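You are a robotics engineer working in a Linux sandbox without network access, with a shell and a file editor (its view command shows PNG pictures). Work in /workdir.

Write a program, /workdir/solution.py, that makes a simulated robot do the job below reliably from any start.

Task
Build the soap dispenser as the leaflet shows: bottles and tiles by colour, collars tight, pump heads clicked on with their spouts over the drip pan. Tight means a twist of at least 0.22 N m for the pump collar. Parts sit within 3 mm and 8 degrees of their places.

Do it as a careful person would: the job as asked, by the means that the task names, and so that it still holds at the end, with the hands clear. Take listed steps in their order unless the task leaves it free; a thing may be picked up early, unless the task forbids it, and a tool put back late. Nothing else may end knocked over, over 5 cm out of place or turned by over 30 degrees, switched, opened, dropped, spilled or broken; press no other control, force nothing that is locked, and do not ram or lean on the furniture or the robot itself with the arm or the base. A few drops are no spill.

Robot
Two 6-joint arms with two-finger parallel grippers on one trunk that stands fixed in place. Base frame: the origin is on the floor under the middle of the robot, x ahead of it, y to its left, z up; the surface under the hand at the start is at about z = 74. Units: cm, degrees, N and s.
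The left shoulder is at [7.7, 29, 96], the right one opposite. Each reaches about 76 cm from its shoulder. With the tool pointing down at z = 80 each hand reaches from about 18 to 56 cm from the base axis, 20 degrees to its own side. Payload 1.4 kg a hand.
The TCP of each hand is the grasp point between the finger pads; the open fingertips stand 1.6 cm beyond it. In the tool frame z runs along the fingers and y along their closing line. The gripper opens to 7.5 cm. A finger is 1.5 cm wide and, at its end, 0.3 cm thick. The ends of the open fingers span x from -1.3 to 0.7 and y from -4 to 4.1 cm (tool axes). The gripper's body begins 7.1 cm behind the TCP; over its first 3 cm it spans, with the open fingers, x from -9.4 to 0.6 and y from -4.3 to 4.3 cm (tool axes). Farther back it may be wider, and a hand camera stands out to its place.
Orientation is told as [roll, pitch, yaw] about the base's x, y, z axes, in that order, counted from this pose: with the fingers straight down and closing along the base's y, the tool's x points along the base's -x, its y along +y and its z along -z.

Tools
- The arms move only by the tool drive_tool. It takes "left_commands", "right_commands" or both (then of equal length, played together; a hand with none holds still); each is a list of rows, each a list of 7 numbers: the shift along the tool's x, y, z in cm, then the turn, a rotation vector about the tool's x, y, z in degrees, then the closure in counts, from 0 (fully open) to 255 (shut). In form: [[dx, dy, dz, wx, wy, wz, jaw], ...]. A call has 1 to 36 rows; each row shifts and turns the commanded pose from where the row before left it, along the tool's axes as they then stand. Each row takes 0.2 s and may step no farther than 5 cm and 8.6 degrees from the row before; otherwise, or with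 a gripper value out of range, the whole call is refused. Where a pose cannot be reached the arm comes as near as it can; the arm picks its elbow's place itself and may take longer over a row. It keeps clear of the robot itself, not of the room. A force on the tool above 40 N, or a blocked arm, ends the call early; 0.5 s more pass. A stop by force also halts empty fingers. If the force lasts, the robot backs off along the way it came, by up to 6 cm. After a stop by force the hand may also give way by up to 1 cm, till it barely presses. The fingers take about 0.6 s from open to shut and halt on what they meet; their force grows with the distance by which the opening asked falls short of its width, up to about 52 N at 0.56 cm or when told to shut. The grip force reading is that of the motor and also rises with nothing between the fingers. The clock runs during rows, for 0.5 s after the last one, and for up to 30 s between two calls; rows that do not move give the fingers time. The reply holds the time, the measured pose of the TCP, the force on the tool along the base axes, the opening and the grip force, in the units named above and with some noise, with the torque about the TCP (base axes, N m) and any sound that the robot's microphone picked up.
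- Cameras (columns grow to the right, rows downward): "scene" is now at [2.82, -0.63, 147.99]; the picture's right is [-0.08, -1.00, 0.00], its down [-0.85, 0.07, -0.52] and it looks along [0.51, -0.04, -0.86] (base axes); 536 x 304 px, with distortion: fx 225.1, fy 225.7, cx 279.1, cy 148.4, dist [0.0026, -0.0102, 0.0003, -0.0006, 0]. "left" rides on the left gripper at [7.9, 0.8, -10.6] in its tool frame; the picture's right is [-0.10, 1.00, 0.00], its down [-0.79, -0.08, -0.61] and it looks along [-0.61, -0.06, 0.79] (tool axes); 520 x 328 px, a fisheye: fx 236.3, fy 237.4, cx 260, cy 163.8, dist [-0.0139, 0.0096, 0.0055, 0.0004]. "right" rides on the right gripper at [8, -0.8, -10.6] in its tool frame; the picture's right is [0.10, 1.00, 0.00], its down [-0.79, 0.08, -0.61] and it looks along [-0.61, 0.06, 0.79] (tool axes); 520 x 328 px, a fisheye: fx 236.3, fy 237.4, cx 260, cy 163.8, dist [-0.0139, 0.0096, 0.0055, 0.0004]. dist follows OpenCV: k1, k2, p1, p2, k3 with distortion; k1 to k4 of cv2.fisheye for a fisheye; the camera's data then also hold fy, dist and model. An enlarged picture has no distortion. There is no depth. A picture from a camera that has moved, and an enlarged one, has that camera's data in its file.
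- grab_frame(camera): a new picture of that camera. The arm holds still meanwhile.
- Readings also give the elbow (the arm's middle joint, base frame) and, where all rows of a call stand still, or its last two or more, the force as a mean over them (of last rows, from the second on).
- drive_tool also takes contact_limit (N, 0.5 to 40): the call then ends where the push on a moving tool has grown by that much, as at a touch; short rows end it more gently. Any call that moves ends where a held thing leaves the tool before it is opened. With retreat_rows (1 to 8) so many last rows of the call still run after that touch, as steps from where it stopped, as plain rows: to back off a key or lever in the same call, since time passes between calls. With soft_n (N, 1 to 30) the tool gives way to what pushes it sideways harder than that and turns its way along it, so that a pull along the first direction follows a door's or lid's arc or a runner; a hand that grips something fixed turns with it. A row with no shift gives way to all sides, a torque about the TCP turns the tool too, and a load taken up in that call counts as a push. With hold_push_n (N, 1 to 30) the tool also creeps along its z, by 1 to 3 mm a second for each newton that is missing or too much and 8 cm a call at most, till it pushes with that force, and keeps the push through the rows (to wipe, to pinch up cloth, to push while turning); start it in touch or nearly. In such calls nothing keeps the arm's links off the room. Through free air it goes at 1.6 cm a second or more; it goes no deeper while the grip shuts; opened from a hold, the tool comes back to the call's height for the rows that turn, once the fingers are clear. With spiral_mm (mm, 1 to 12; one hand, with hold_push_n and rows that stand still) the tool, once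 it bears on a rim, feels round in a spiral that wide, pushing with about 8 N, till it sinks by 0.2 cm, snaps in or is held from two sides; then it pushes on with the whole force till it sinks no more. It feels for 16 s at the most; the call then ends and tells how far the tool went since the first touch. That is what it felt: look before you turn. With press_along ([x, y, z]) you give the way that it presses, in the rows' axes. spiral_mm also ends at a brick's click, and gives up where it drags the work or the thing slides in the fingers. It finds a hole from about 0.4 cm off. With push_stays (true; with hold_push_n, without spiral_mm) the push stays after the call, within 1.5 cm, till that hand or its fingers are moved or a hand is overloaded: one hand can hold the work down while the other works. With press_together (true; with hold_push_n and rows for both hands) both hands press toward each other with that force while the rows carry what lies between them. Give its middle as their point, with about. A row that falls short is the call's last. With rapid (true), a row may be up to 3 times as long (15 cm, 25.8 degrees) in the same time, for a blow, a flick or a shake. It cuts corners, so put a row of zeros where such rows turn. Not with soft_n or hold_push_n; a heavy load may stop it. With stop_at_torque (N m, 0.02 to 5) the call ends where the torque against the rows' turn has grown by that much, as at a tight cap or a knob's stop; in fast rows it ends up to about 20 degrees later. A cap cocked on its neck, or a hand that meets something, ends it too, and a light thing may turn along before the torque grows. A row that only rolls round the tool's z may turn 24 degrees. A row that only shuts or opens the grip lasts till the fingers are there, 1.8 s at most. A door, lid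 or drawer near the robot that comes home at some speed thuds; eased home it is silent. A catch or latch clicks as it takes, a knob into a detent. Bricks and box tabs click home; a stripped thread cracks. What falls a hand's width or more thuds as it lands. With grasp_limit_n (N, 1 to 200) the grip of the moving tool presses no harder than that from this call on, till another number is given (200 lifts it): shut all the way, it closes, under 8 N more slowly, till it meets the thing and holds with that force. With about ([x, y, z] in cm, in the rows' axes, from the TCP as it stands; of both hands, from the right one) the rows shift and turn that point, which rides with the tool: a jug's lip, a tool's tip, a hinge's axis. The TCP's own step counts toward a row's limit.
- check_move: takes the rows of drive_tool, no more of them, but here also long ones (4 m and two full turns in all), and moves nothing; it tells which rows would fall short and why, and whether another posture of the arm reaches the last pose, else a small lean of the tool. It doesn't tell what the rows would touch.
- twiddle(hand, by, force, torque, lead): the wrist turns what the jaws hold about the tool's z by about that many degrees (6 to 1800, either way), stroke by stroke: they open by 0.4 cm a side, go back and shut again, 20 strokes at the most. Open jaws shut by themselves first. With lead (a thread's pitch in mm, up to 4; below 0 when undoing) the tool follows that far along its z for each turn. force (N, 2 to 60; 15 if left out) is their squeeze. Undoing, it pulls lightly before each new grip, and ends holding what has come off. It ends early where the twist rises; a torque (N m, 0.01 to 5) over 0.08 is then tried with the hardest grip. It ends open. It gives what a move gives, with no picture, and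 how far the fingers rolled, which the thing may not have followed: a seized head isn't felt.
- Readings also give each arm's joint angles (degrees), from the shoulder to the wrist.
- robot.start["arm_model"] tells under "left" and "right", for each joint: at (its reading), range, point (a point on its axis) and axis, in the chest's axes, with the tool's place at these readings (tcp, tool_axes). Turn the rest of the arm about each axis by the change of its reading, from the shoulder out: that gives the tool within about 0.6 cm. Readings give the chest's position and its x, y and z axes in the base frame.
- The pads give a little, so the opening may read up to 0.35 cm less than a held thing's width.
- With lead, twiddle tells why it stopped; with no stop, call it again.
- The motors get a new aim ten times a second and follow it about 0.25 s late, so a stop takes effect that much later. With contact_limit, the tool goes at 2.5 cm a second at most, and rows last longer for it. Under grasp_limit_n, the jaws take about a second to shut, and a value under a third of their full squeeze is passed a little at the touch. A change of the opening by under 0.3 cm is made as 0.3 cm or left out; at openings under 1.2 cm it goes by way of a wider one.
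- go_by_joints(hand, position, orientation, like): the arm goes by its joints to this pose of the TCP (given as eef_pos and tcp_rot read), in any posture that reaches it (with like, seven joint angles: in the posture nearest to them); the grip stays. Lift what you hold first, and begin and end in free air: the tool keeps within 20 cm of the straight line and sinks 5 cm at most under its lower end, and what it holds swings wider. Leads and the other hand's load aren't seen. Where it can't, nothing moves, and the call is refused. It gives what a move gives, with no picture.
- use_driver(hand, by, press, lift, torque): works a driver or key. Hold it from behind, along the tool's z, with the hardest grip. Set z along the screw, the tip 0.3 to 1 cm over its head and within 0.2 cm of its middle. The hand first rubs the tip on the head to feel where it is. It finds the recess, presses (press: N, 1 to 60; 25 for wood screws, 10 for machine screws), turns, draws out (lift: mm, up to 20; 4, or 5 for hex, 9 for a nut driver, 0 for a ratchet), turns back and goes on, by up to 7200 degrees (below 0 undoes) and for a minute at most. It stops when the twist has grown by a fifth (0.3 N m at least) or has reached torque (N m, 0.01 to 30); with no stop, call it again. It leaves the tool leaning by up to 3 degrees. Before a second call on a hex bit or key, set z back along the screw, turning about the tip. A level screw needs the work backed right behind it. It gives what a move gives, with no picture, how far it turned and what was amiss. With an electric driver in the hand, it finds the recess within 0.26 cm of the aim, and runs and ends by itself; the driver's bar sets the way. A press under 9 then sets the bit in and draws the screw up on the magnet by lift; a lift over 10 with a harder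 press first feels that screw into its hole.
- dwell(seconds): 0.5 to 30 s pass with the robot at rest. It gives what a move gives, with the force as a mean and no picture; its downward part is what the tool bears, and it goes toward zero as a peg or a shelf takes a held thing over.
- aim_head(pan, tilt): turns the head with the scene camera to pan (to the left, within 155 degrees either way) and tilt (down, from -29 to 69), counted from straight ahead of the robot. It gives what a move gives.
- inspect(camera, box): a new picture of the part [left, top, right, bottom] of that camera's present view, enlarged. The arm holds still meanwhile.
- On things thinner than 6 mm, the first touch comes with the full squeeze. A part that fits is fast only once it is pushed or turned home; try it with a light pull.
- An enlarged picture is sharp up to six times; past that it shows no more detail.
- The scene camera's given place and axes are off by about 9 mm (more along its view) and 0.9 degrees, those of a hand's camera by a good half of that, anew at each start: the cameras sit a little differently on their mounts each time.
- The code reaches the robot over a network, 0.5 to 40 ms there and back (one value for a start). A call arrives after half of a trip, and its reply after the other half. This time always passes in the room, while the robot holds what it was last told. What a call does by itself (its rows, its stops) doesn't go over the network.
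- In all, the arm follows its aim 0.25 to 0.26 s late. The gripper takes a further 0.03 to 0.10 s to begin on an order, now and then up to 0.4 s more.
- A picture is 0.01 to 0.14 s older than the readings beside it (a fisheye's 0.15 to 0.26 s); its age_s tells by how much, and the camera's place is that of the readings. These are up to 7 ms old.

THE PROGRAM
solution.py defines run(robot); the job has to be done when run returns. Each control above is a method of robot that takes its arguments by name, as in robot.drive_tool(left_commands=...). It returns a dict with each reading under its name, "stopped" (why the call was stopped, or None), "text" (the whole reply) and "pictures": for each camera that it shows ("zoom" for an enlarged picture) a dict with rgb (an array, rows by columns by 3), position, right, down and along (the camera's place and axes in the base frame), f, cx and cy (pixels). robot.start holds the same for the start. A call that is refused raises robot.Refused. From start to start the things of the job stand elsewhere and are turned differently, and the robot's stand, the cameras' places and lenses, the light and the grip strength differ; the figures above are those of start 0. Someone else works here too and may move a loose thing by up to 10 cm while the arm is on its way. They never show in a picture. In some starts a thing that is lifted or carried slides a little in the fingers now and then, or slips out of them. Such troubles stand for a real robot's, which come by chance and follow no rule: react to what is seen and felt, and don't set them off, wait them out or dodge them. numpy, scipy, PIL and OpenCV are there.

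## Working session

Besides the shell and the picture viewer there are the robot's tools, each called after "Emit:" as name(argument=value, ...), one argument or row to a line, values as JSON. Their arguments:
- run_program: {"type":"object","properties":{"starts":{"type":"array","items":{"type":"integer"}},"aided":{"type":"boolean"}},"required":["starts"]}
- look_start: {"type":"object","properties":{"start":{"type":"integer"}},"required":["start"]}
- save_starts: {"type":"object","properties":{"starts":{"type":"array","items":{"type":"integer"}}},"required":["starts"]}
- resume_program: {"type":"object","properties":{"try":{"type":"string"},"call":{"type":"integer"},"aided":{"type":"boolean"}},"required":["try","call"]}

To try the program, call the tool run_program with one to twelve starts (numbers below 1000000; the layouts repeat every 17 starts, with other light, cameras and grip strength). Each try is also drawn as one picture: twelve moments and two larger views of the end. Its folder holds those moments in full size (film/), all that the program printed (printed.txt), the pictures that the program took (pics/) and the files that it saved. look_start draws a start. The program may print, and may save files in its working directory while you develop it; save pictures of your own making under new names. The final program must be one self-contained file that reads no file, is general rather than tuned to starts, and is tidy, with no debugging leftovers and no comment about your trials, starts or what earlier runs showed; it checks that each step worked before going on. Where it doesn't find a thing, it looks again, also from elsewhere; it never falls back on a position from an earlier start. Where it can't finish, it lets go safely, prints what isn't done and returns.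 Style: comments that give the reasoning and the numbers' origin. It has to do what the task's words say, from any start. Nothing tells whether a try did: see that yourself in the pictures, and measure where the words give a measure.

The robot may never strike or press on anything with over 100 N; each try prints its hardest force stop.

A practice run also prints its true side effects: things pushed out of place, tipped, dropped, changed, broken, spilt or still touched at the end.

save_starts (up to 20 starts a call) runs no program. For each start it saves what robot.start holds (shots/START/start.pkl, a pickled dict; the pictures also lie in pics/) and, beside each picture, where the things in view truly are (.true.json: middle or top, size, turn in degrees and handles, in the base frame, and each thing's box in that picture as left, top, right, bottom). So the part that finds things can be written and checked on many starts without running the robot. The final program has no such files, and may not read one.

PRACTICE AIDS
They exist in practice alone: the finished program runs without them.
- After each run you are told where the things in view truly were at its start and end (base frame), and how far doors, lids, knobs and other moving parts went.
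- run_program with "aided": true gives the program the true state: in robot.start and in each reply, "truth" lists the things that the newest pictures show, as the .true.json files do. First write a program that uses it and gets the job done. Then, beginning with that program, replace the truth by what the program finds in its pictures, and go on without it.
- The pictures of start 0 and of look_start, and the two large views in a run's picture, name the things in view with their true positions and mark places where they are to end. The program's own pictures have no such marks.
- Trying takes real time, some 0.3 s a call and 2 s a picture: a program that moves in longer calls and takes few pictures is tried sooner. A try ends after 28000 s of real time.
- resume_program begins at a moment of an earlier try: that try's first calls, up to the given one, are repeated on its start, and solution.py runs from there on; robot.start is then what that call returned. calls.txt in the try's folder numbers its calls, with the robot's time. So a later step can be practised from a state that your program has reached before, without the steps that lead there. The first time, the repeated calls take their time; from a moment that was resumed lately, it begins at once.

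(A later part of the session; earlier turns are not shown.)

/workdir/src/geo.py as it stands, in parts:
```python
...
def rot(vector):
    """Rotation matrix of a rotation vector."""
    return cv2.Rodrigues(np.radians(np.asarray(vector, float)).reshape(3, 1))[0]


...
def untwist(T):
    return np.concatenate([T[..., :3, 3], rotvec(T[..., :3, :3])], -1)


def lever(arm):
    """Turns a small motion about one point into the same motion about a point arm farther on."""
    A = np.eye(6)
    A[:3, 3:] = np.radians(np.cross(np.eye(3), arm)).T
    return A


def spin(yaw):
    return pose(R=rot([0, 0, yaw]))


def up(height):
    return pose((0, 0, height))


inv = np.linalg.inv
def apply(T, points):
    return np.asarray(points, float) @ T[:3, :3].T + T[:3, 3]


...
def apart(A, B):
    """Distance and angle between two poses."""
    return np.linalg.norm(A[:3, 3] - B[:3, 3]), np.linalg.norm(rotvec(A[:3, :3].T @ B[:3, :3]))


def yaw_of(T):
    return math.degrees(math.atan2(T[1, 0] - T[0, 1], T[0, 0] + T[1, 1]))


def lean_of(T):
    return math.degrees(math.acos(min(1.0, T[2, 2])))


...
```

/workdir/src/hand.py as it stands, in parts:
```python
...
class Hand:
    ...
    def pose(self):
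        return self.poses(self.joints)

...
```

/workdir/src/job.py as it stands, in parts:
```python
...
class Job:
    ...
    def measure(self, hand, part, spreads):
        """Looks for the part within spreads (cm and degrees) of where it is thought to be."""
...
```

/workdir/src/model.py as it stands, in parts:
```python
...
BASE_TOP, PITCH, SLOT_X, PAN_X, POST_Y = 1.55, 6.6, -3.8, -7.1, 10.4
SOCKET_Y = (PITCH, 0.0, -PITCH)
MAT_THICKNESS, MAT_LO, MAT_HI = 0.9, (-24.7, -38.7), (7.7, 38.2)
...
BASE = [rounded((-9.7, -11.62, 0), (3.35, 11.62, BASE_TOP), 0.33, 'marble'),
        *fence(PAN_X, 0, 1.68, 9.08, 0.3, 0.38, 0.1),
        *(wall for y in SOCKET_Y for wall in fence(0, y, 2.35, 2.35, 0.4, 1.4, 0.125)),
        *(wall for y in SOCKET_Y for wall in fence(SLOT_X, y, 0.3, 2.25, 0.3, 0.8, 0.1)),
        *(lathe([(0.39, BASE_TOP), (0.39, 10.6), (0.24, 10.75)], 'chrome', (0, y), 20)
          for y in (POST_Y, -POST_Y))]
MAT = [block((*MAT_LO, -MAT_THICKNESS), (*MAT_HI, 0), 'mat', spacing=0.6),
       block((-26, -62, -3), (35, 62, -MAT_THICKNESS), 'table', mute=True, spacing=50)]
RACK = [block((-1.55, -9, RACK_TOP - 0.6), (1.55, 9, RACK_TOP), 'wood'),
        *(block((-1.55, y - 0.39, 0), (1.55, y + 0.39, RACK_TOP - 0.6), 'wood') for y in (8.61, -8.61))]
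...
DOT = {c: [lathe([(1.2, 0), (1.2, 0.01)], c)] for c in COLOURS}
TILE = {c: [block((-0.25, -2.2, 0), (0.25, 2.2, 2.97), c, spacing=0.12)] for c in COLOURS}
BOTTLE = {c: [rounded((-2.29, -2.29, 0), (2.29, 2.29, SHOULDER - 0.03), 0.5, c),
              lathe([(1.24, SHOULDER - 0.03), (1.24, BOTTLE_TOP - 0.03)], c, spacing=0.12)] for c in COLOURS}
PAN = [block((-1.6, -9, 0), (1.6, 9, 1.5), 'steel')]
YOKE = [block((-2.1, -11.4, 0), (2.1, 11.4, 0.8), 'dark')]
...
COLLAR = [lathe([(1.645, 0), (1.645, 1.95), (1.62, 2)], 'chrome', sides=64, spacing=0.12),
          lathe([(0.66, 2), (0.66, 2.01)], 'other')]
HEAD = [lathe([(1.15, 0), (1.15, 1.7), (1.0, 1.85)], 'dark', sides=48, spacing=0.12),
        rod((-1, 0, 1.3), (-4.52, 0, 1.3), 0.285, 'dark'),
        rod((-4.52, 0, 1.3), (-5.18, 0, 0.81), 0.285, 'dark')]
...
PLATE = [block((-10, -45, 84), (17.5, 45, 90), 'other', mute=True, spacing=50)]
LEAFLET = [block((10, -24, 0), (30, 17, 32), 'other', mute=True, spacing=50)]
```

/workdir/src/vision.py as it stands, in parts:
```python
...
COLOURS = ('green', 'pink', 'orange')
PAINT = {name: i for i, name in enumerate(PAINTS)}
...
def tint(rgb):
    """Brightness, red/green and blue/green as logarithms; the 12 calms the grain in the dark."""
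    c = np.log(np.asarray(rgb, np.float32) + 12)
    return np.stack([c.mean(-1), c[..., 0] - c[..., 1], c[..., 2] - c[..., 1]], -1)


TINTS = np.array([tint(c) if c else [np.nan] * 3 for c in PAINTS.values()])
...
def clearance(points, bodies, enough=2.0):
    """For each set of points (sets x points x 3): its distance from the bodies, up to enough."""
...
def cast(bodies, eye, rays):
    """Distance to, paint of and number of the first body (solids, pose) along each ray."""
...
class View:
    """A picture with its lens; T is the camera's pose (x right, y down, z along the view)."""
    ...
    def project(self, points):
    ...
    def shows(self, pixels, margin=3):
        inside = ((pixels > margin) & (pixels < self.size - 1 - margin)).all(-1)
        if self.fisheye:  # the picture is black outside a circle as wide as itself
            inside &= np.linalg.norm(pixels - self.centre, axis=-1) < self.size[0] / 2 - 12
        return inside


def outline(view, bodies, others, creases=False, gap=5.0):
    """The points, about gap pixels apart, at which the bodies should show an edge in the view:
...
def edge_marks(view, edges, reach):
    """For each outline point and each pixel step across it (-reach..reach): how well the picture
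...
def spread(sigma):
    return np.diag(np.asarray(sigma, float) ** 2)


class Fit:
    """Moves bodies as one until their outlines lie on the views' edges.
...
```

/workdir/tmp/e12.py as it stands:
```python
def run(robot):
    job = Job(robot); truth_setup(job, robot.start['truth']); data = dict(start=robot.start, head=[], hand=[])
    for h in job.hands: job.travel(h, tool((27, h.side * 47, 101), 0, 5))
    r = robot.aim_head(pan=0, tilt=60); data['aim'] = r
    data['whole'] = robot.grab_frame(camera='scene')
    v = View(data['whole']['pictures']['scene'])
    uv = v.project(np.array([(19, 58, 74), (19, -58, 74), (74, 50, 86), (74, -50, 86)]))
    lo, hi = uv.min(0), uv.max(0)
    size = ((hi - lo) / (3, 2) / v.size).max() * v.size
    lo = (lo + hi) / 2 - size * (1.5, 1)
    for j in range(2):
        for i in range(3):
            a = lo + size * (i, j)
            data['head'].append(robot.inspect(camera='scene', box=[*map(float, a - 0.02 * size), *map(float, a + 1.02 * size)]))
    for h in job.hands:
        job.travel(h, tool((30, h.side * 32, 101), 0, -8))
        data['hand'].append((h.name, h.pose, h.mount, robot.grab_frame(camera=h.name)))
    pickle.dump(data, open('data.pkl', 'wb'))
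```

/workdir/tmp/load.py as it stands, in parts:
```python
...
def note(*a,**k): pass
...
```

View /workdir/tmp/a.png

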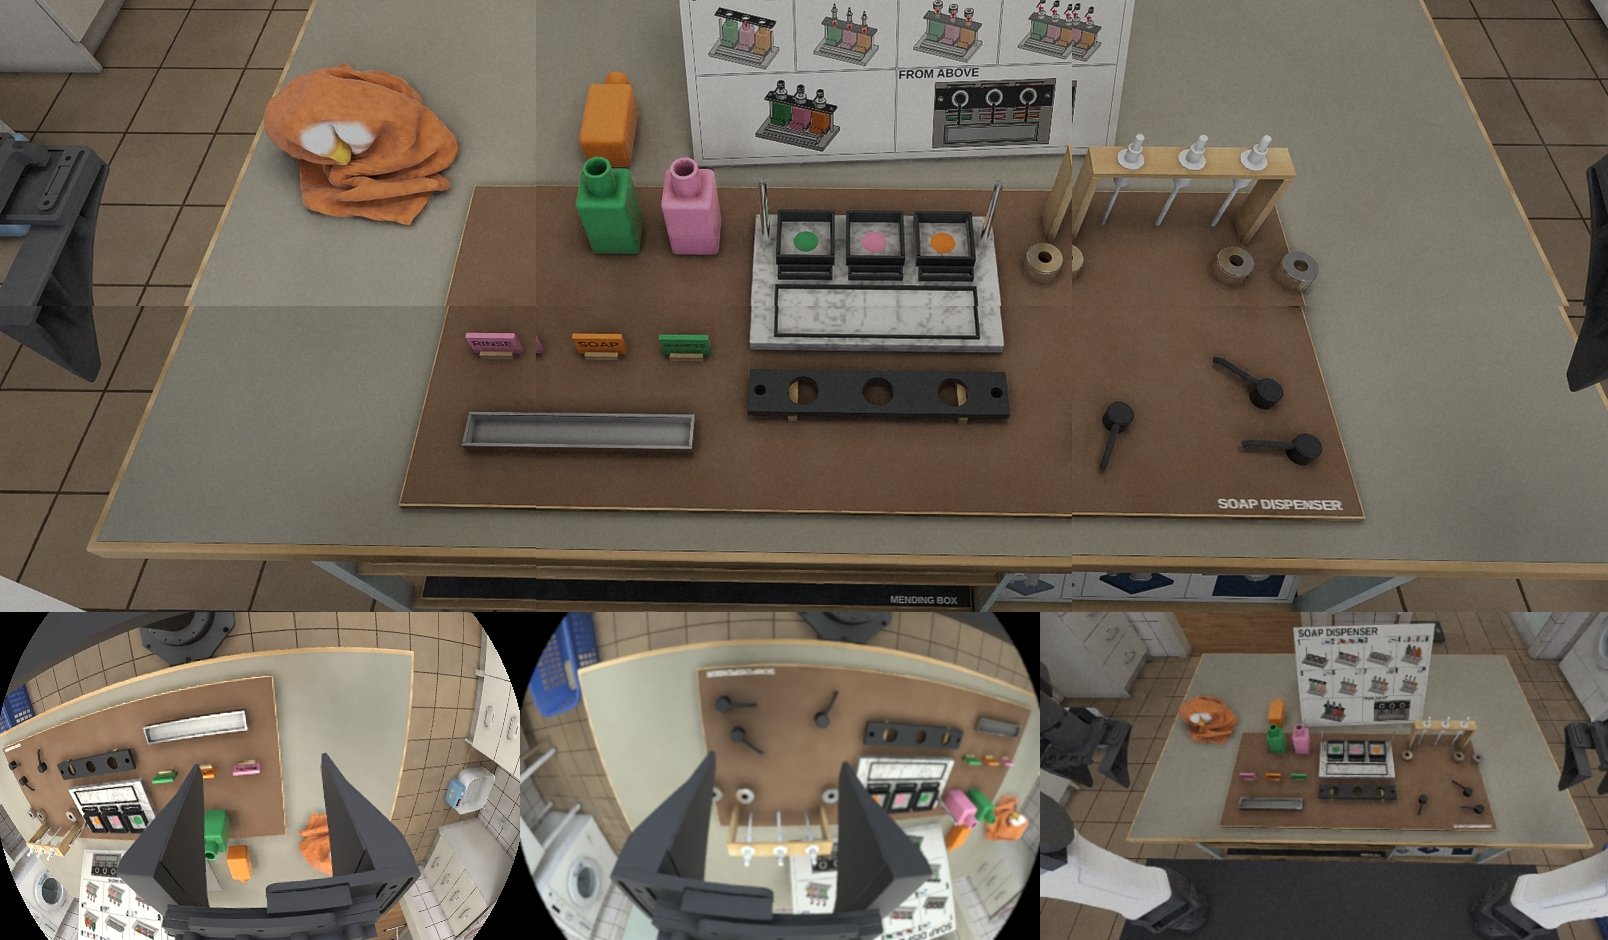

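```bash
cd /workdir && cat > src/find.py <<'E'


# ----------------------------------------------------------------------------
# Finding things anywhere on the table
# ----------------------------------------------------------------------------

TABLE_TOP = 74.0  # as the task gives it


def on_level(view, pixels, z):
    """Where the rays through the pixels meet the level z."""
    eye, rays = view.T[:3, 3], view.rays(pixels)
    return eye + rays * ((z - eye[2]) / np.minimum(rays[:, 2:], -1e-3))


def panorama(robot):
    """One large picture of all that the arms can reach, joined from six enlarged ones."""
    whole = View(robot.grab_frame(camera='scene')['pictures']['scene'])
    reach = whole.project(np.array([(x, side * y, TABLE_TOP + z) for side in (1, -1)
                                    for x, y, z in ((19, 58, 0), (78, 50, 12))]))
    low, high = reach.min(0), reach.max(0)
    size = min(((high - low) / (3, 2) / whole.size).max(), 0.3) * whole.size
    low = np.clip((low + high) / 2 - size * (1.5, 1), 0.04 * size, whole.size - size * (3.04, 2.04))
    pieces = []
    for place in itertools.product(range(3), range(2)):
        box = np.r_[low + size * place - 0.03 * size, low + size * place + 1.03 * size]
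        picture = robot.inspect(camera='scene', box=[*map(float, box)])['pictures']['zoom']
        # Each picture has its own exposure; the whole one serves as the measure.
        left, top, right, bottom = box.round().astype(int)
        gain = whole.rgb[top:bottom, left:right].mean((0, 1)) / picture['rgb'].mean((0, 1))
        pieces.append((View(picture), gain))
    focal = np.mean([view.focal for view, _ in pieces])
    origin = np.max([view.centre / view.focal * focal for view, _ in pieces], 0)
    extent = np.max([(view.size - view.centre) / view.focal * focal for view, _ in pieces], 0) + origin
    rgb = np.zeros((*extent.astype(int)[::-1], 3), np.float32)
    for view, gain in pieces:
        scale = focal / view.focal
        cv2.warpAffine(np.float32(view.rgb * gain), np.c_[np.diag(scale), origin - scale * view.centre],
                       rgb.shape[1::-1], rgb, borderMode=cv2.BORDER_TRANSPARENT)
    return View(dict(picture, rgb=rgb.clip(0, 255).astype(np.uint8), f=focal,
                     cx=origin[0] + 0.5, cy=origin[1] + 0.5))


def kit_bodies(kit, order):
    """What is fixed to the mat, with the sockets' dots in the given order of colours."""
    return [(BASE, kit), (MAT, kit)] + [(DOT[c], kit @ pose((0, y, BASE_TOP))) for c, y in zip(order, SOCKET_Y)]


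def place_head(view, kit, order):
    """Sets the head camera's pose right by the kit; gives the share of the kit's rim that it sees."""
    for errors in ([1.0, 1.0, 1.5, 0.9, 0.9, 1.5], [0.1] * 6):  # the task's 9 mm and 0.9 degrees, and more
        H = lever(kit[:3, 3] - view.T[:3, 3]) @ np.kron(np.eye(2), view.T[:3, :3])
        fit = Fit([view], kit_bodies(kit, order), [], pose(kit[:3, 3]), H @ spread(errors) @ H.T)
        note('place_head', fit.delta, fit.support, fit.count, fit=fit)  #DBG
        view.T = inv(fit.motion) @ view.T
    return fit.support if fit.count > 100 else 0.0


def find_kit(view):
    """The kit's pose and its dots' colours from left to right, or None. Sets the view right."""
    hues, dots = tint(view.image)[..., 1:], []
    level = TABLE_TOP + MAT_THICKNESS + BASE_TOP
    for colour in COLOURS:
        hue = TINTS[PAINT[colour], 1:]
        like = (hues @ hue > 0.55 * hue @ hue) & (hues @ hue > 0.85 * np.linalg.norm(hue) * np.linalg.norm(hues, axis=2))
        _, _, stats, middles = cv2.connectedComponentsWithStats(like.astype(np.uint8))
        for p, pixels in zip(on_level(view, middles[1:], level), stats[1:, cv2.CC_STAT_AREA]):
            area = pixels * np.sum((p - view.T[:3, 3]) ** 2) / view.focal.prod()
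            if 1.8 < area < 8:  # a dot measures 4.5 square cm
                dots.append((colour, p))
    rows = []
    for row in itertools.permutations(dots, 3):
        order, (left, middle, right) = zip(*row)
        flaw = abs(np.linalg.norm(left - right) - 2 * PITCH) + np.linalg.norm(left + right - 2 * middle)
        if len(set(order)) == 3 and left[1] > right[1] and flaw < 2:
            rows.append((flaw, order, middle, math.degrees(math.atan2(right[0] - left[0], left[1] - right[1]))))
    told = view.T
    for _, order, middle, yaw in sorted(rows, key=lambda row: row[0])[:4]:
        kit, view.T = pose(middle - (0, 0, BASE_TOP), rot([0, 0, yaw])), told
        if place_head(view, kit, order) > 0.55:
            # The kit lies level on the table, which tells the camera's tilt and height. Its other
            # errors cannot be told from the kit's own place, so they stay as the robot gives them.
            back = spin(yaw_of(told @ inv(view.T)))
            back[:2, 3] = told[:2, 3] - apply(back, view.T[:3, 3])[:2]
            view.T = back @ view.T
            return back @ kit, order
    view.T = told
    return None


class Finder:
    """Searches a view for solids that lie on the table, among the edges that known bodies leave unexplained."""
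    SECTORS, CELL = 16, 8.0  # edge directions told apart; cm over which a thing looks much the same

    def __init__(self, view, kit):
        self.view, self.kit = view, kit
        _, gx, gy = None, *(cv2.Sobel(view.image, cv2.CV_32F, *d) for d in ((1, 0), (0, 1)))
        strongest = (gx ** 2 + gy ** 2).argmax(2)[..., None]
        gx, gy = (np.take_along_axis(g, strongest, 2)[..., 0] for g in (gx, gy))
        v, u = np.nonzero(cv2.Canny(gx.astype(np.int16), gy.astype(np.int16), 14, 24, L2gradient=True))
        across = np.c_[gx[v, u], gy[v, u]] / np.hypot(gx[v, u], gy[v, u])[:, None]
        self.uv, self.across = np.tile(np.c_[u, v], (2, 1)), np.vstack([across, -across])

    def ground(self, p):
        """The height of the mat or the table at a point."""
        x, y = apply(inv(self.kit), (p[0], p[1], 0))[:2]
        return self.kit[2, 3] - MAT_THICKNESS * (not (MAT_LO[0] < x < MAT_HI[0] and MAT_LO[1] < y < MAT_HI[1]))

    def sector(self, across):
        return np.rint(np.arctan2(across[:, 1], across[:, 0]) * self.SECTORS / (2 * np.pi)).astype(int) % self.SECTORS

    def evidence(self, paint, known):
        """For each edge direction, a half-size picture of where a thing of that paint may end."""
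        view, eye = self.view, self.view.T[:3, 3]
        (_, inner, owner), (_, beyond, other) = (cast(known, eye, view.rays(self.uv + k * self.across)) for k in (-3, 3))
        bare = np.isin(inner, [PAINT['mat'], PAINT['table']])
        unlike = (inner != paint) & (inner != PAINT['other']) & np.isfinite(TINTS[paint, 0])
        new = (bare | unlike) & ((inner == beyond) | bare & (owner != other) & (beyond == PAINT['other']))
        edges = dict(uv=self.uv[new].astype(float), across=self.across[new], paint=np.full(new.sum(), paint),
                     beyond=beyond[new], crease=np.zeros(new.sum(), bool))
        maps = np.zeros((self.SECTORS, *(view.size[::-1] // 2 + 1)), np.float32)
        for some in np.array_split(np.arange(new.sum()), new.sum() // 20000 + 1) if new.any() else ():
            part = {key: value[some] for key, value in edges.items()}
            marks = np.minimum(edge_marks(view, part, 1)[0].max(1) / 0.6, 1)
            u, v = (part['uv'] // 2).astype(int).T
            for turn, share in ((-1, 0.8), (0, 1), (1, 0.8)):
                np.maximum.at(maps, ((self.sector(part['across']) + turn) % self.SECTORS, v, u), share * marks)
        return np.array([np.maximum(cv2.dilate(m, np.ones((3, 3))), 0.6 * cv2.dilate(m, np.ones((5, 5)))) for m in maps])

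    def guesses(self, solids, rests, known):
        """Poses in which the solids' outline would lie on unexplained edges, the likeliest first."""
        view, found = self.view, []
        maps = self.evidence(solids[0].paint, known)
        limit = np.array(maps.shape[:0:-1]) - 1
        busy = (maps > 0.5).sum(0)
        for x, y in itertools.product(np.arange(-28, 24, self.CELL), np.arange(-52, 53, self.CELL)):
            p = apply(self.kit, (x, y, 0))
            p[2] = self.ground(p)
            for rest, period in rests:
                corners = apply(rest, np.vstack([s.box for s in solids]))
                radius, middle = np.linalg.norm(corners[:, :2], axis=1).max(), p + (0, 0, corners[:, 2].mean())
                anchor = view.project(middle)
                span = view.project(middle + 0.55 * self.CELL * np.array([(1, 1, 0), (1, -1, 0), (-1, 1, 0), (-1, -1, 0)]))
                if not view.shows(anchor, -20):
                    continue
                low, high = ((span - anchor).min(0) // 2).astype(int), ((span - anchor).max(0) // 2).astype(int)
                shifts = np.mgrid[low[0]:high[0] + 1, low[1]:high[1] + 1].reshape(2, -1).T
                box = view.project(p + np.array(list(itertools.product((-radius, radius), (-radius, radius), (0, corners[:, 2].max())))))
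                (left, top), (right, bottom) = np.clip([box.min(0) // 2 + low, box.max(0) // 2 + high], 0, limit).astype(int)
                if busy[top:bottom, left:right].sum() < 4 * np.ptp(box, axis=0).sum():
                    continue
                best = 0, None
                for yaw in np.arange(0, max(period, 1), min(15, 35 / radius)):  # the far end steps 6 mm
                    T = pose(p) @ spin(yaw) @ rest
                    edges = outline(view, [(solids, T)], [], gap=max(5, 1.2 * radius))
                    if len(edges['uv']) < 10:
                        continue
                    u, v = np.clip((edges['uv'] // 2).astype(int) + shifts[:, None], 0, limit).T
                    scores = maps[self.sector(edges['across'])[:, None], v, u].mean(0)
                    if scores.max() > best[0]:
                        there = on_level(view, anchor + 2 * shifts[scores.argmax()], middle[2])[0]
                        there = on_level(view, anchor + 2 * shifts[scores.argmax()], middle[2] + self.ground(there) - p[2])[0]
                        best = scores.max(), pose(there - middle) @ T
                if best[0] > 0.3:
                    found.append(best)
        return sorted(found, key=lambda guess: -guess[0])
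E
cat > tmp/t21.py <<'E'
exec(open('tmp/load.py').read()); exec(open('src/find.py').read())
import time
class Rep:
    def __init__(s,d): s.d=d; s.k=0
    def grab_frame(s,camera): return s.d['whole']
    def inspect(s,camera,box):
        i,j=divmod(s.k,2); s.k+=1; return s.d['head'][j*3+i]
def truth_of(d):
    tr={}
    for r in d['head']+[d['whole']]+[h[3] for h in d['hand']]:
        for t in r['truth']: tr[(t['name'],round(t['centre'][0]),round(t['centre'][1]))]=t
    return list(tr.values())
def data(s): return pickle.load(open(glob.glob(f'runs/01[56]_start{s}/data.pkl')[0],'rb'))
if __name__=='__main__':
  for s in map(int,sys.argv[1:]):
    d=data(s); t=time.time(); v=panorama(Rep(d)); T0=v.T
    r=find_kit(v); Y=[t for t in truth_of(d) if 'yoke' in t['name']][0]['centre']
    print(s, r and (r[0][:3,3]-(Y[0]+14.5,Y[1],74.9), yaw_of(r[0]), r[1]), untwist(inv(T0)@v.T), round(time.time()-t,1), len(truth_of(d)))
    cv2.imwrite(f'tmp/pano{s}.jpg',v.rgb[...,::-1])
E
python3 tmp/t21.py 0 1 2 3 4 5 6 7 8 10 11 12 13 14
```

```text
0 (array([0.97, 0.89, 0.  ]), 0.3428436808351272, ('green', 'pink', 'orange')) [ 0.    0.03  0.05 -0.06 -0.13  0.07] 0.4 16
1 (array([-0.8 , -2.01,  0.  ]), -0.31264361461150864, ('green', 'pink', 'orange')) [ 0.    1.05  1.82  0.6   0.38 -0.22] 0.4 16
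2 (array([0.55, 0.02, 0.  ]), -0.044582898673351475, ('green', 'pink', 'orange')) [ 0.    0.14  0.24 -0.27 -0.14  0.08] 0.4 16
3 (array([-0.13, -0.9 ,  0.  ]), 1.00226796900919, ('green', 'pink', 'orange')) [ 0.    0.41  0.71  0.94  0.09 -0.05] 0.4 16
4 (array([-0.44, -0.72,  0.  ]), 0.600474204158281, ('green', 'pink', 'orange')) [-0.    1.3   2.26  0.06  0.21 -0.12] 0.4 16
5 (array([0.77, 0.55, 0.  ]), -0.09382818490388257, ('green', 'pink', 'orange')) [ 0.    0.11  0.19 -0.69 -0.26  0.15] 0.4 16
6 None [ 0.  0.  0.  0. -0. -0.] 0.4 16
7 (array([-0.38, -2.15,  0.  ]), 0.17138561005664604, ('green', 'pink', 'orange')) [-0.   -0.13 -0.23  0.56  0.33 -0.19] 0.4 16
8 (array([-0.57,  0.98,  0.  ]), 0.52001997312161, ('green', 'pink', 'orange')) [-0.    0.31  0.53 -0.35 -0.01  0.  ] 0.4 16
10 (array([0.88, 0.64, 0.  ]), 0.8106186771193764, ('green', 'pink', 'orange')) [ 0.   -0.21 -0.36  0.01  0.08 -0.05] 0.4 16
11 (array([ 0.71, -1.07,  0.  ]), -0.14887901677162907, ('green', 'pink', 'orange')) [-0.   -0.19 -0.34 -0.58 -0.2   0.11] 0.4 16
12 (array([-0.64, -0.91,  0.  ]), -0.3374570186852288, ('green', 'pink', 'orange')) [-0.    0.3   0.53  0.45  0.34 -0.2 ] 0.4 16
13 (array([ 1.23, -0.66,  0.  ]), 0.6571584742200407, ('green', 'pink', 'orange')) [-0.   -0.36 -0.63 -0.01  0.44 -0.25] 0.3 16
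14 (array([ 1.64, -0.2 ,  0.  ]), 0.2695312796928195, ('green', 'pink', 'orange')) [ 0.   -0.15 -0.27  0.25  0.17 -0.1 ] 0.4 16
```

View /workdir/tmp/pano6.jpg

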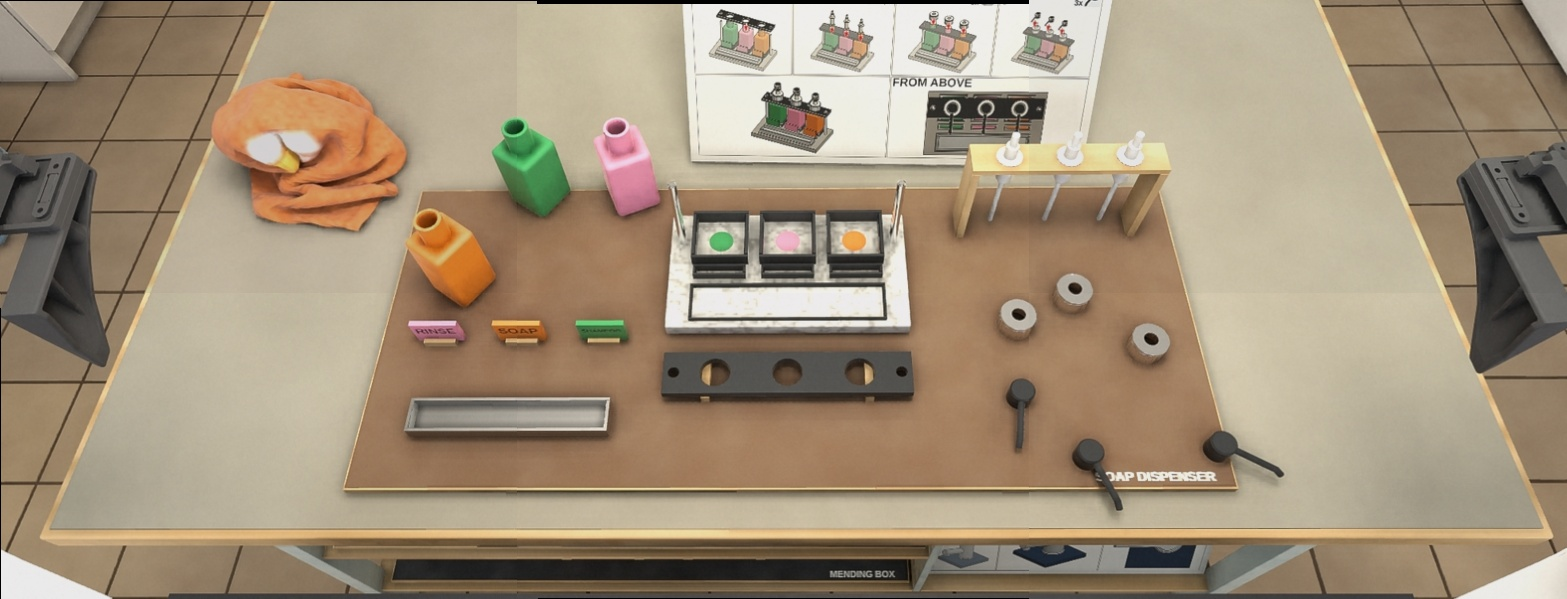

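```bash
cd /workdir && python3 - <<'E'
import re
s=open('src/find.py').read()
s=s.replace("""    for colour in COLOURS:
        hue = TINTS[PAINT[colour], 1:]
        like = (hues @ hue > 0.55 * hue @ hue) & (hues @ hue > 0.85 * np.linalg.norm(hue) * np.linalg.norm(hues, axis=2))
""","""    for colour, depth in itertools.product(COLOURS, (0.55, 0.3)):  # strong light makes a dot pale
        hue = TINTS[PAINT[colour], 1:]
        like = (hues @ hue > depth * hue @ hue) & (hues @ hue > 0.7 * np.linalg.norm(hue) * np.linalg.norm(hues, axis=2))
""")
s=s.replace("key=lambda row: row[0])[:4]","key=lambda row: row[0])[:20]")
s=s.replace("        _, gx, gy = None, *(cv2.Sobel","        gx, gy = (cv2.Sobel")
s+='''
    def leeway(self, solids, T):
        """How far a thing at T may be from lying flat (cm and degrees): across the mat's edge it can lean."""
        corners = apply(T, np.vstack([s.box for s in solids]))
        feet = corners[corners[:, 2] < corners[:, 2].min() + 1.2]
        flat = len({self.ground(p + d) for p in feet for d in ((0.4, 0.4, 0), (-0.4, -0.4, 0))}) == 1
        return (0.05, 0.3, 0.3) if flat else (0.4, 8, 8)

    def find(self, solids, rests, known, most=1):
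        """The poses of up to so many such things."""
        fits = []
        for score, T in self.guesses(solids, rests, known)[:4 + 4 * most]:
            if any(apart(T, U)[0] < 0.5 and fit.support > 0.8 for fit, U in fits):
                continue
            middle = apply(T, np.vstack([s.box for s in solids]).mean(0))
            fit = Fit([self.view], [(solids, T)], known, pose(middle), spread([0.4, 0.4, *self.leeway(solids, T), 5]), small=True)
            note('guess', score, T[:3, 3], yaw_of(T), fit.delta, fit.support, fit.score, fit.count)  #DBG
            if fit.support > 0.6 and fit.count >= 12:
                fits.append((fit, fit.motion @ T))
        found = []
        for fit, T in sorted(fits, key=lambda pair: -pair[0].score):
            inside = apply(T, [s.middle for s in solids])
            if len(found) < most and clearance(inside[None], [(solids, U) for U in found])[0] > 0.2:
                found.append(T)
        return found
'''
open('src/find.py','w').write(s)
E
cat > tmp/t22.py <<'E'
__name__='x'; exec(open('tmp/t21.py').read())
LOG=[]
def note(*a,**k):
    if a[0]=='guess': LOG.append(a[1:])
I=np.eye(4)
for s in map(int,sys.argv[2:]):
    d=data(s); v=panorama(Rep(d)); kit,order=find_kit(v); tr=truth_of(d); Y=[t for t in tr if 'yoke' in t['name']][0]['centre']
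    C=pose((Y[0]+14.5,Y[1],74.9))@inv(kit)
    known=kit_bodies(kit,order)+[(LEAFLET,kit),(PLATE,I)]; t0=time.time(); F=Finder(v,kit); print('=====',s)
    jobs=[('rack',RACK,[(I,180)],1)]+[(c+' refill',BOTTLE[c],[(I,90),(pose((-5.3,0,2.29),rot([0,90,0])),360)],1) for c in COLOURS]+[('yoke',YOKE,[(up(0.9),180)],1),('pan',PAN,[(I,180)],1)]+[(c+' name',TILE[c],[(I,180)],1) for c in COLOURS]+[('head',HEAD,[(I,360)],3),('collar',COLLAR,[(I,0)],3)]
    im=v.rgb.copy()
    for name,solids,rests,n in jobs:
        LOG.clear(); t=time.time(); R=F.find(solids,rests,known,n); out=[]
        for T in R:
            p=apply(C@T,(0,0,5.3) if 'refill' in name else (-2.1,0,0) if name=='head' else (0,0,0)); c=[np.array(x['centre']) for x in tr if name in x['name']] or [np.array([Y[0]+17.5,Y[1]-26,0])]
            e=min((p-x for x in c),key=np.linalg.norm); out.append((e[:2].round(1).tolist(),round(lean_of(T))))
            for u in outline(v,[(solids,T)],known,True)['uv']: cv2.circle(im,tuple(np.rint(u).astype(int)),1,(0,255,255),-1)
        known+=[(solids,T) for T in R]
        print(name,'' if len(R)==n else 'MISSING',out,round(time.time()-t,1),' '.join(f'{g[0]:.2f}/{g[4]:.2f}/{g[5]:.2f}' for g in LOG[:7]))
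        if sys.argv[1]==name:
            for g in LOG: print('    ',*g)
    cv2.imwrite(f'tmp/pano{s}.jpg',im[...,::-1])
E
python3 tmp/t22.py x 6 1 13
```

```text
===== 6
rack  [([-0.2, 0.0], 0)] 10.9 0.74/0.77/0.58 0.56/0.29/0.30 0.52/0.08/0.04 0.49/0.29/0.29 0.47/0.24/0.12 0.46/0.19/0.12 0.45/0.27/0.19
green refill  [([-0.1, -0.3], 3)] 2.6 1.00/0.88/0.83 0.98/1.00/0.83 0.97/1.00/0.81 0.77/0.56/0.37 0.56/0.36/0.25 0.56/0.35/0.25 0.39/0.32/0.24
pink refill  [([-0.1, -0.2], 2)] 4.1 0.75/0.67/0.46 0.72/0.90/0.70 0.71/0.81/0.51 0.68/0.79/0.64 0.67/0.76/0.48 0.54/0.55/0.33 0.51/0.53/0.34
orange refill  [([0.0, -0.4], 0)] 3.8 0.86/0.84/0.52 0.68/0.43/0.28 0.67/0.48/0.27 0.54/0.24/0.18 0.52/0.32/0.21 0.52/0.25/0.14 0.50/0.23/0.14
yoke  [([0.0, 0.2], 0)] 8.4 0.84/0.65/0.55 0.84/0.61/0.56 0.52/0.06/0.05 0.51/0.33/0.35 0.50/0.35/0.36 0.43/0.56/0.33 0.41/0.14/0.08
pan MISSING [] 7.1 0.82/0.00/0.00 0.80/0.33/0.17 0.79/0.45/0.43 0.78/0.00/0.00 0.77/0.00/0.00 0.75/0.33/0.19 0.75/0.47/0.49
green name  [([0.0, -0.1], 0)] 0.5 1.00/0.67/0.61 0.98/0.70/0.61 0.39/0.12/0.12
pink name MISSING [] 0.7 0.88/0.57/0.38 0.85/0.57/0.41 0.53/0.24/0.16 0.53/0.24/0.05 0.51/0.11/0.04 0.49/0.24/0.05 0.45/0.29/0.17
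orange name MISSING [] 0.8 0.86/0.56/0.43 0.85/0.56/0.41 0.73/0.46/0.20 0.70/0.42/0.19 0.58/0.24/0.16 0.53/0.42/0.23 0.47/0.41/0.33
head  [([1.5, -12.5], 1), ([-0.0, 0.3], 0), ([-0.1, 0.3], 1)] 6.8 0.98/1.00/0.87 0.98/0.97/0.77 0.86/0.90/0.70 0.72/0.50/0.26 0.68/0.28/0.21 0.67/0.28/0.16 0.66/0.00/0.00
collar  [([-0.1, 0.2], 0), ([-0.1, 0.1], 0), ([-0.1, 0.2], 0)] 0.8 0.99/0.92/0.52 0.99/0.69/0.42 0.99/0.81/0.42 0.98/0.69/0.42 0.82/0.92/0.50 0.79/0.65/0.22 0.73/0.68/0.34
===== 1
rack  [([-0.1, -0.0], 0)] 11.7 0.76/0.79/0.65 0.65/0.42/0.13 0.48/0.27/0.21 0.48/0.32/0.22 0.47/0.24/0.15 0.42/0.31/0.27 0.41/0.79/0.59
green refill  [([-0.0, -0.1], 0)] 2.7 0.98/1.00/0.79 0.80/0.98/0.77 0.72/0.45/0.31 0.69/0.98/0.64 0.65/1.00/0.63 0.50/0.29/0.13 0.49/0.38/0.22
pink refill  [([-0.0, -0.1], 0)] 4.6 1.00/0.98/0.92 0.84/0.87/0.57 0.77/0.98/0.86 0.68/1.00/0.84 0.57/0.28/0.16 0.56/1.00/0.73 0.52/0.24/0.10
orange refill  [([-0.0, -0.2], 90)] 4.0 0.88/1.00/0.89 0.56/0.25/0.21 0.49/0.23/0.14 0.47/0.21/0.13 0.47/0.18/0.11 0.46/0.23/0.14 0.44/0.29/0.19
yoke  [([-0.0, 0.1], 0)] 9.3 0.77/0.65/0.51 0.76/0.65/0.51 0.49/0.05/0.03 0.46/0.35/0.29 0.44/0.16/0.08 0.43/0.39/0.39 0.42/0.22/0.09
pan MISSING [] 7.4 0.84/0.00/0.00 0.83/0.00/0.00 0.81/0.41/0.26 0.81/0.49/0.44 0.76/0.00/0.00 0.76/0.00/0.00 0.74/0.00/0.00
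green name  [([0.0, 0.0], 0)] 0.6 0.99/0.74/0.69 0.88/0.74/0.69 0.41/0.43/0.34 0.30/0.20/0.15
pink name  [([0.1, -0.1], 0)] 0.8 0.99/0.76/0.66 0.99/0.79/0.67 0.65/0.00/0.00 0.51/0.31/0.14 0.48/0.36/0.11 0.47/0.38/0.22 0.46/0.41/0.19
orange name  [([0.1, -0.0], 0)] 0.9 0.99/0.78/0.72 0.97/0.78/0.72 0.68/0.00/0.00 0.66/0.36/0.16 0.55/0.21/0.09 0.54/0.46/0.22 0.54/0.45/0.33
head  [([0.0, 0.1], 0), ([-0.1, 0.0], 0), ([-6.6, -1.4], 0)] 7.3 0.98/1.00/0.78 0.97/0.92/0.75 0.97/0.95/0.73 0.68/0.31/0.20 0.67/0.44/0.19 0.66/0.36/0.14 0.61/0.09/0.03
collar  [([0.6, -0.6], 3), ([-0.1, 0.0], 0), ([-0.1, -0.0], 0)] 0.9 0.95/0.80/0.45 0.95/0.93/0.55 0.93/0.90/0.54 0.92/0.80/0.44 0.91/0.77/0.41 0.78/0.66/0.21 0.75/0.47/0.30
===== 13
rack  [([-0.1, 0.1], 0)] 9.8 0.75/0.85/0.64 0.45/0.35/0.24 0.44/0.18/0.19 0.42/0.33/0.21 0.42/0.10/0.08 0.42/0.41/0.36 0.42/0.27/0.17
green refill MISSING [] 2.4 0.86/0.58/0.41 0.81/0.58/0.45 0.67/0.53/0.36 0.54/0.40/0.22 0.53/0.46/0.35 0.51/0.21/0.13 0.50/0.45/0.31
pink refill  [([-0.1, -0.2], 0)] 4.0 0.98/0.98/0.77 0.95/0.98/0.74 0.92/0.65/0.41 0.90/0.98/0.74 0.61/0.35/0.20 0.60/0.30/0.20 0.48/0.25/0.19
orange refill  [([-0.1, -0.4], 0)] 3.1 0.95/1.00/0.70 0.63/0.32/0.22 0.62/0.41/0.26 0.61/0.37/0.23 0.59/0.41/0.26 0.53/0.22/0.14 0.51/0.10/0.08
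yoke  [([0.0, 0.0], 0)] 8.4 0.80/0.72/0.58 0.79/0.72/0.58 0.49/0.47/0.36 0.47/0.12/0.10 0.45/0.40/0.26 0.44/0.19/0.13 0.44/0.40/0.37
pan MISSING [] 6.4 0.93/0.00/0.00 0.92/0.00/0.00 0.90/0.00/0.00 0.89/0.00/0.00 0.80/0.00/0.00 0.78/0.00/0.00 0.74/0.42/0.27
green name  [([0.1, -0.1], 0)] 0.6 0.99/0.74/0.67 0.98/0.74/0.67 0.68/0.59/0.31 0.63/0.54/0.33 0.57/0.62/0.32 0.53/0.22/0.15 0.51/0.48/0.34
pink name  [([0.1, -0.4], 0)] 0.7 0.98/0.74/0.56 0.97/0.74/0.54 0.48/0.35/0.14 0.46/0.00/0.00 0.45/0.17/0.13 0.41/0.19/0.06 0.39/0.25/0.20
orange name  [([0.1, -0.2], 0)] 0.7 0.99/0.74/0.61 0.99/0.74/0.59 0.65/0.00/0.00 0.56/0.35/0.17 0.55/0.48/0.20 0.53/0.35/0.17 0.51/0.36/0.18
head  [([10.5, -10.3], 2), ([0.1, 0.3], 1), ([0.4, -0.0], 1)] 6.3 0.98/0.97/0.75 0.96/0.89/0.63 0.95/0.93/0.77 0.68/0.92/0.49 0.66/0.33/0.18 0.66/0.00/0.00 0.64/0.00/0.00
collar  [([-0.0, 0.1], 0), ([-0.0, 0.2], 0), ([-0.1, 0.1], 0)] 0.8 0.99/0.78/0.48 0.99/0.88/0.46 0.99/0.78/0.48 0.98/0.77/0.48 0.92/0.42/0.17 0.91/0.62/0.24 0.78/0.29/0.10
```

```bash
cd /workdir && python3 tmp/t22.py pan 13 | grep -A9 "^pan"
```

```text
pan MISSING [] 6.1 0.93/0.00/0.00 0.92/0.00/0.00 0.90/0.00/0.00 0.89/0.00/0.00 0.80/0.00/0.00 0.78/0.00/0.00 0.74/0.42/0.27
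     0.93019086 [53.36 -0.56 74.9 ] 179.95614725642406 [0. 0. 0. 0. 0. 0.] 0.0 0.0 0
     0.91861194 [53.4  -0.43 74.9 ] 179.95614725642406 [0. 0. 0. 0. 0. 0.] 0.0 0.0 0
     0.9047092 [51.31 -0.91 74.9 ] 179.95614725642406 [0. 0. 0. 0. 0. 0.] 0.0 0.0 0
     0.889359 [51.25 -0.88 74.9 ] 0.0 [0. 0. 0. 0. 0. 0.] 0.0 0.0 0
     0.8022759 [58.62 -0.65 74.9 ] 0.0 [0. 0. 0. 0. 0. 0.] 0.0 0.0 0
     0.7820491 [58.65 -0.57 74.9 ] 0.0 [0. 0. 0. 0. 0. 0.] 0.0 0.0 0
     0.74 [58.83  8.05 74.9 ] 99.55020912057502 [ 0.08  0.06  0.07  0.08 -4.15  0.2 ] 0.42105263157894735 0.27129783406468894 8
     0.73518217 [58.27  8.84 74.9 ] 95.72135492362982 [0. 0. 0. 0. 0. 0.] 0.0 0.0 0
green name  [([0.1, -0.1], 0)] 0.6 0.99/0.74/0.67 0.98/0.74/0.67 0.68/0.59/0.31 0.63/0.54/0.33 0.57/0.62/0.32 0.53/0.22/0.15 0.51/0.48/0.34
```

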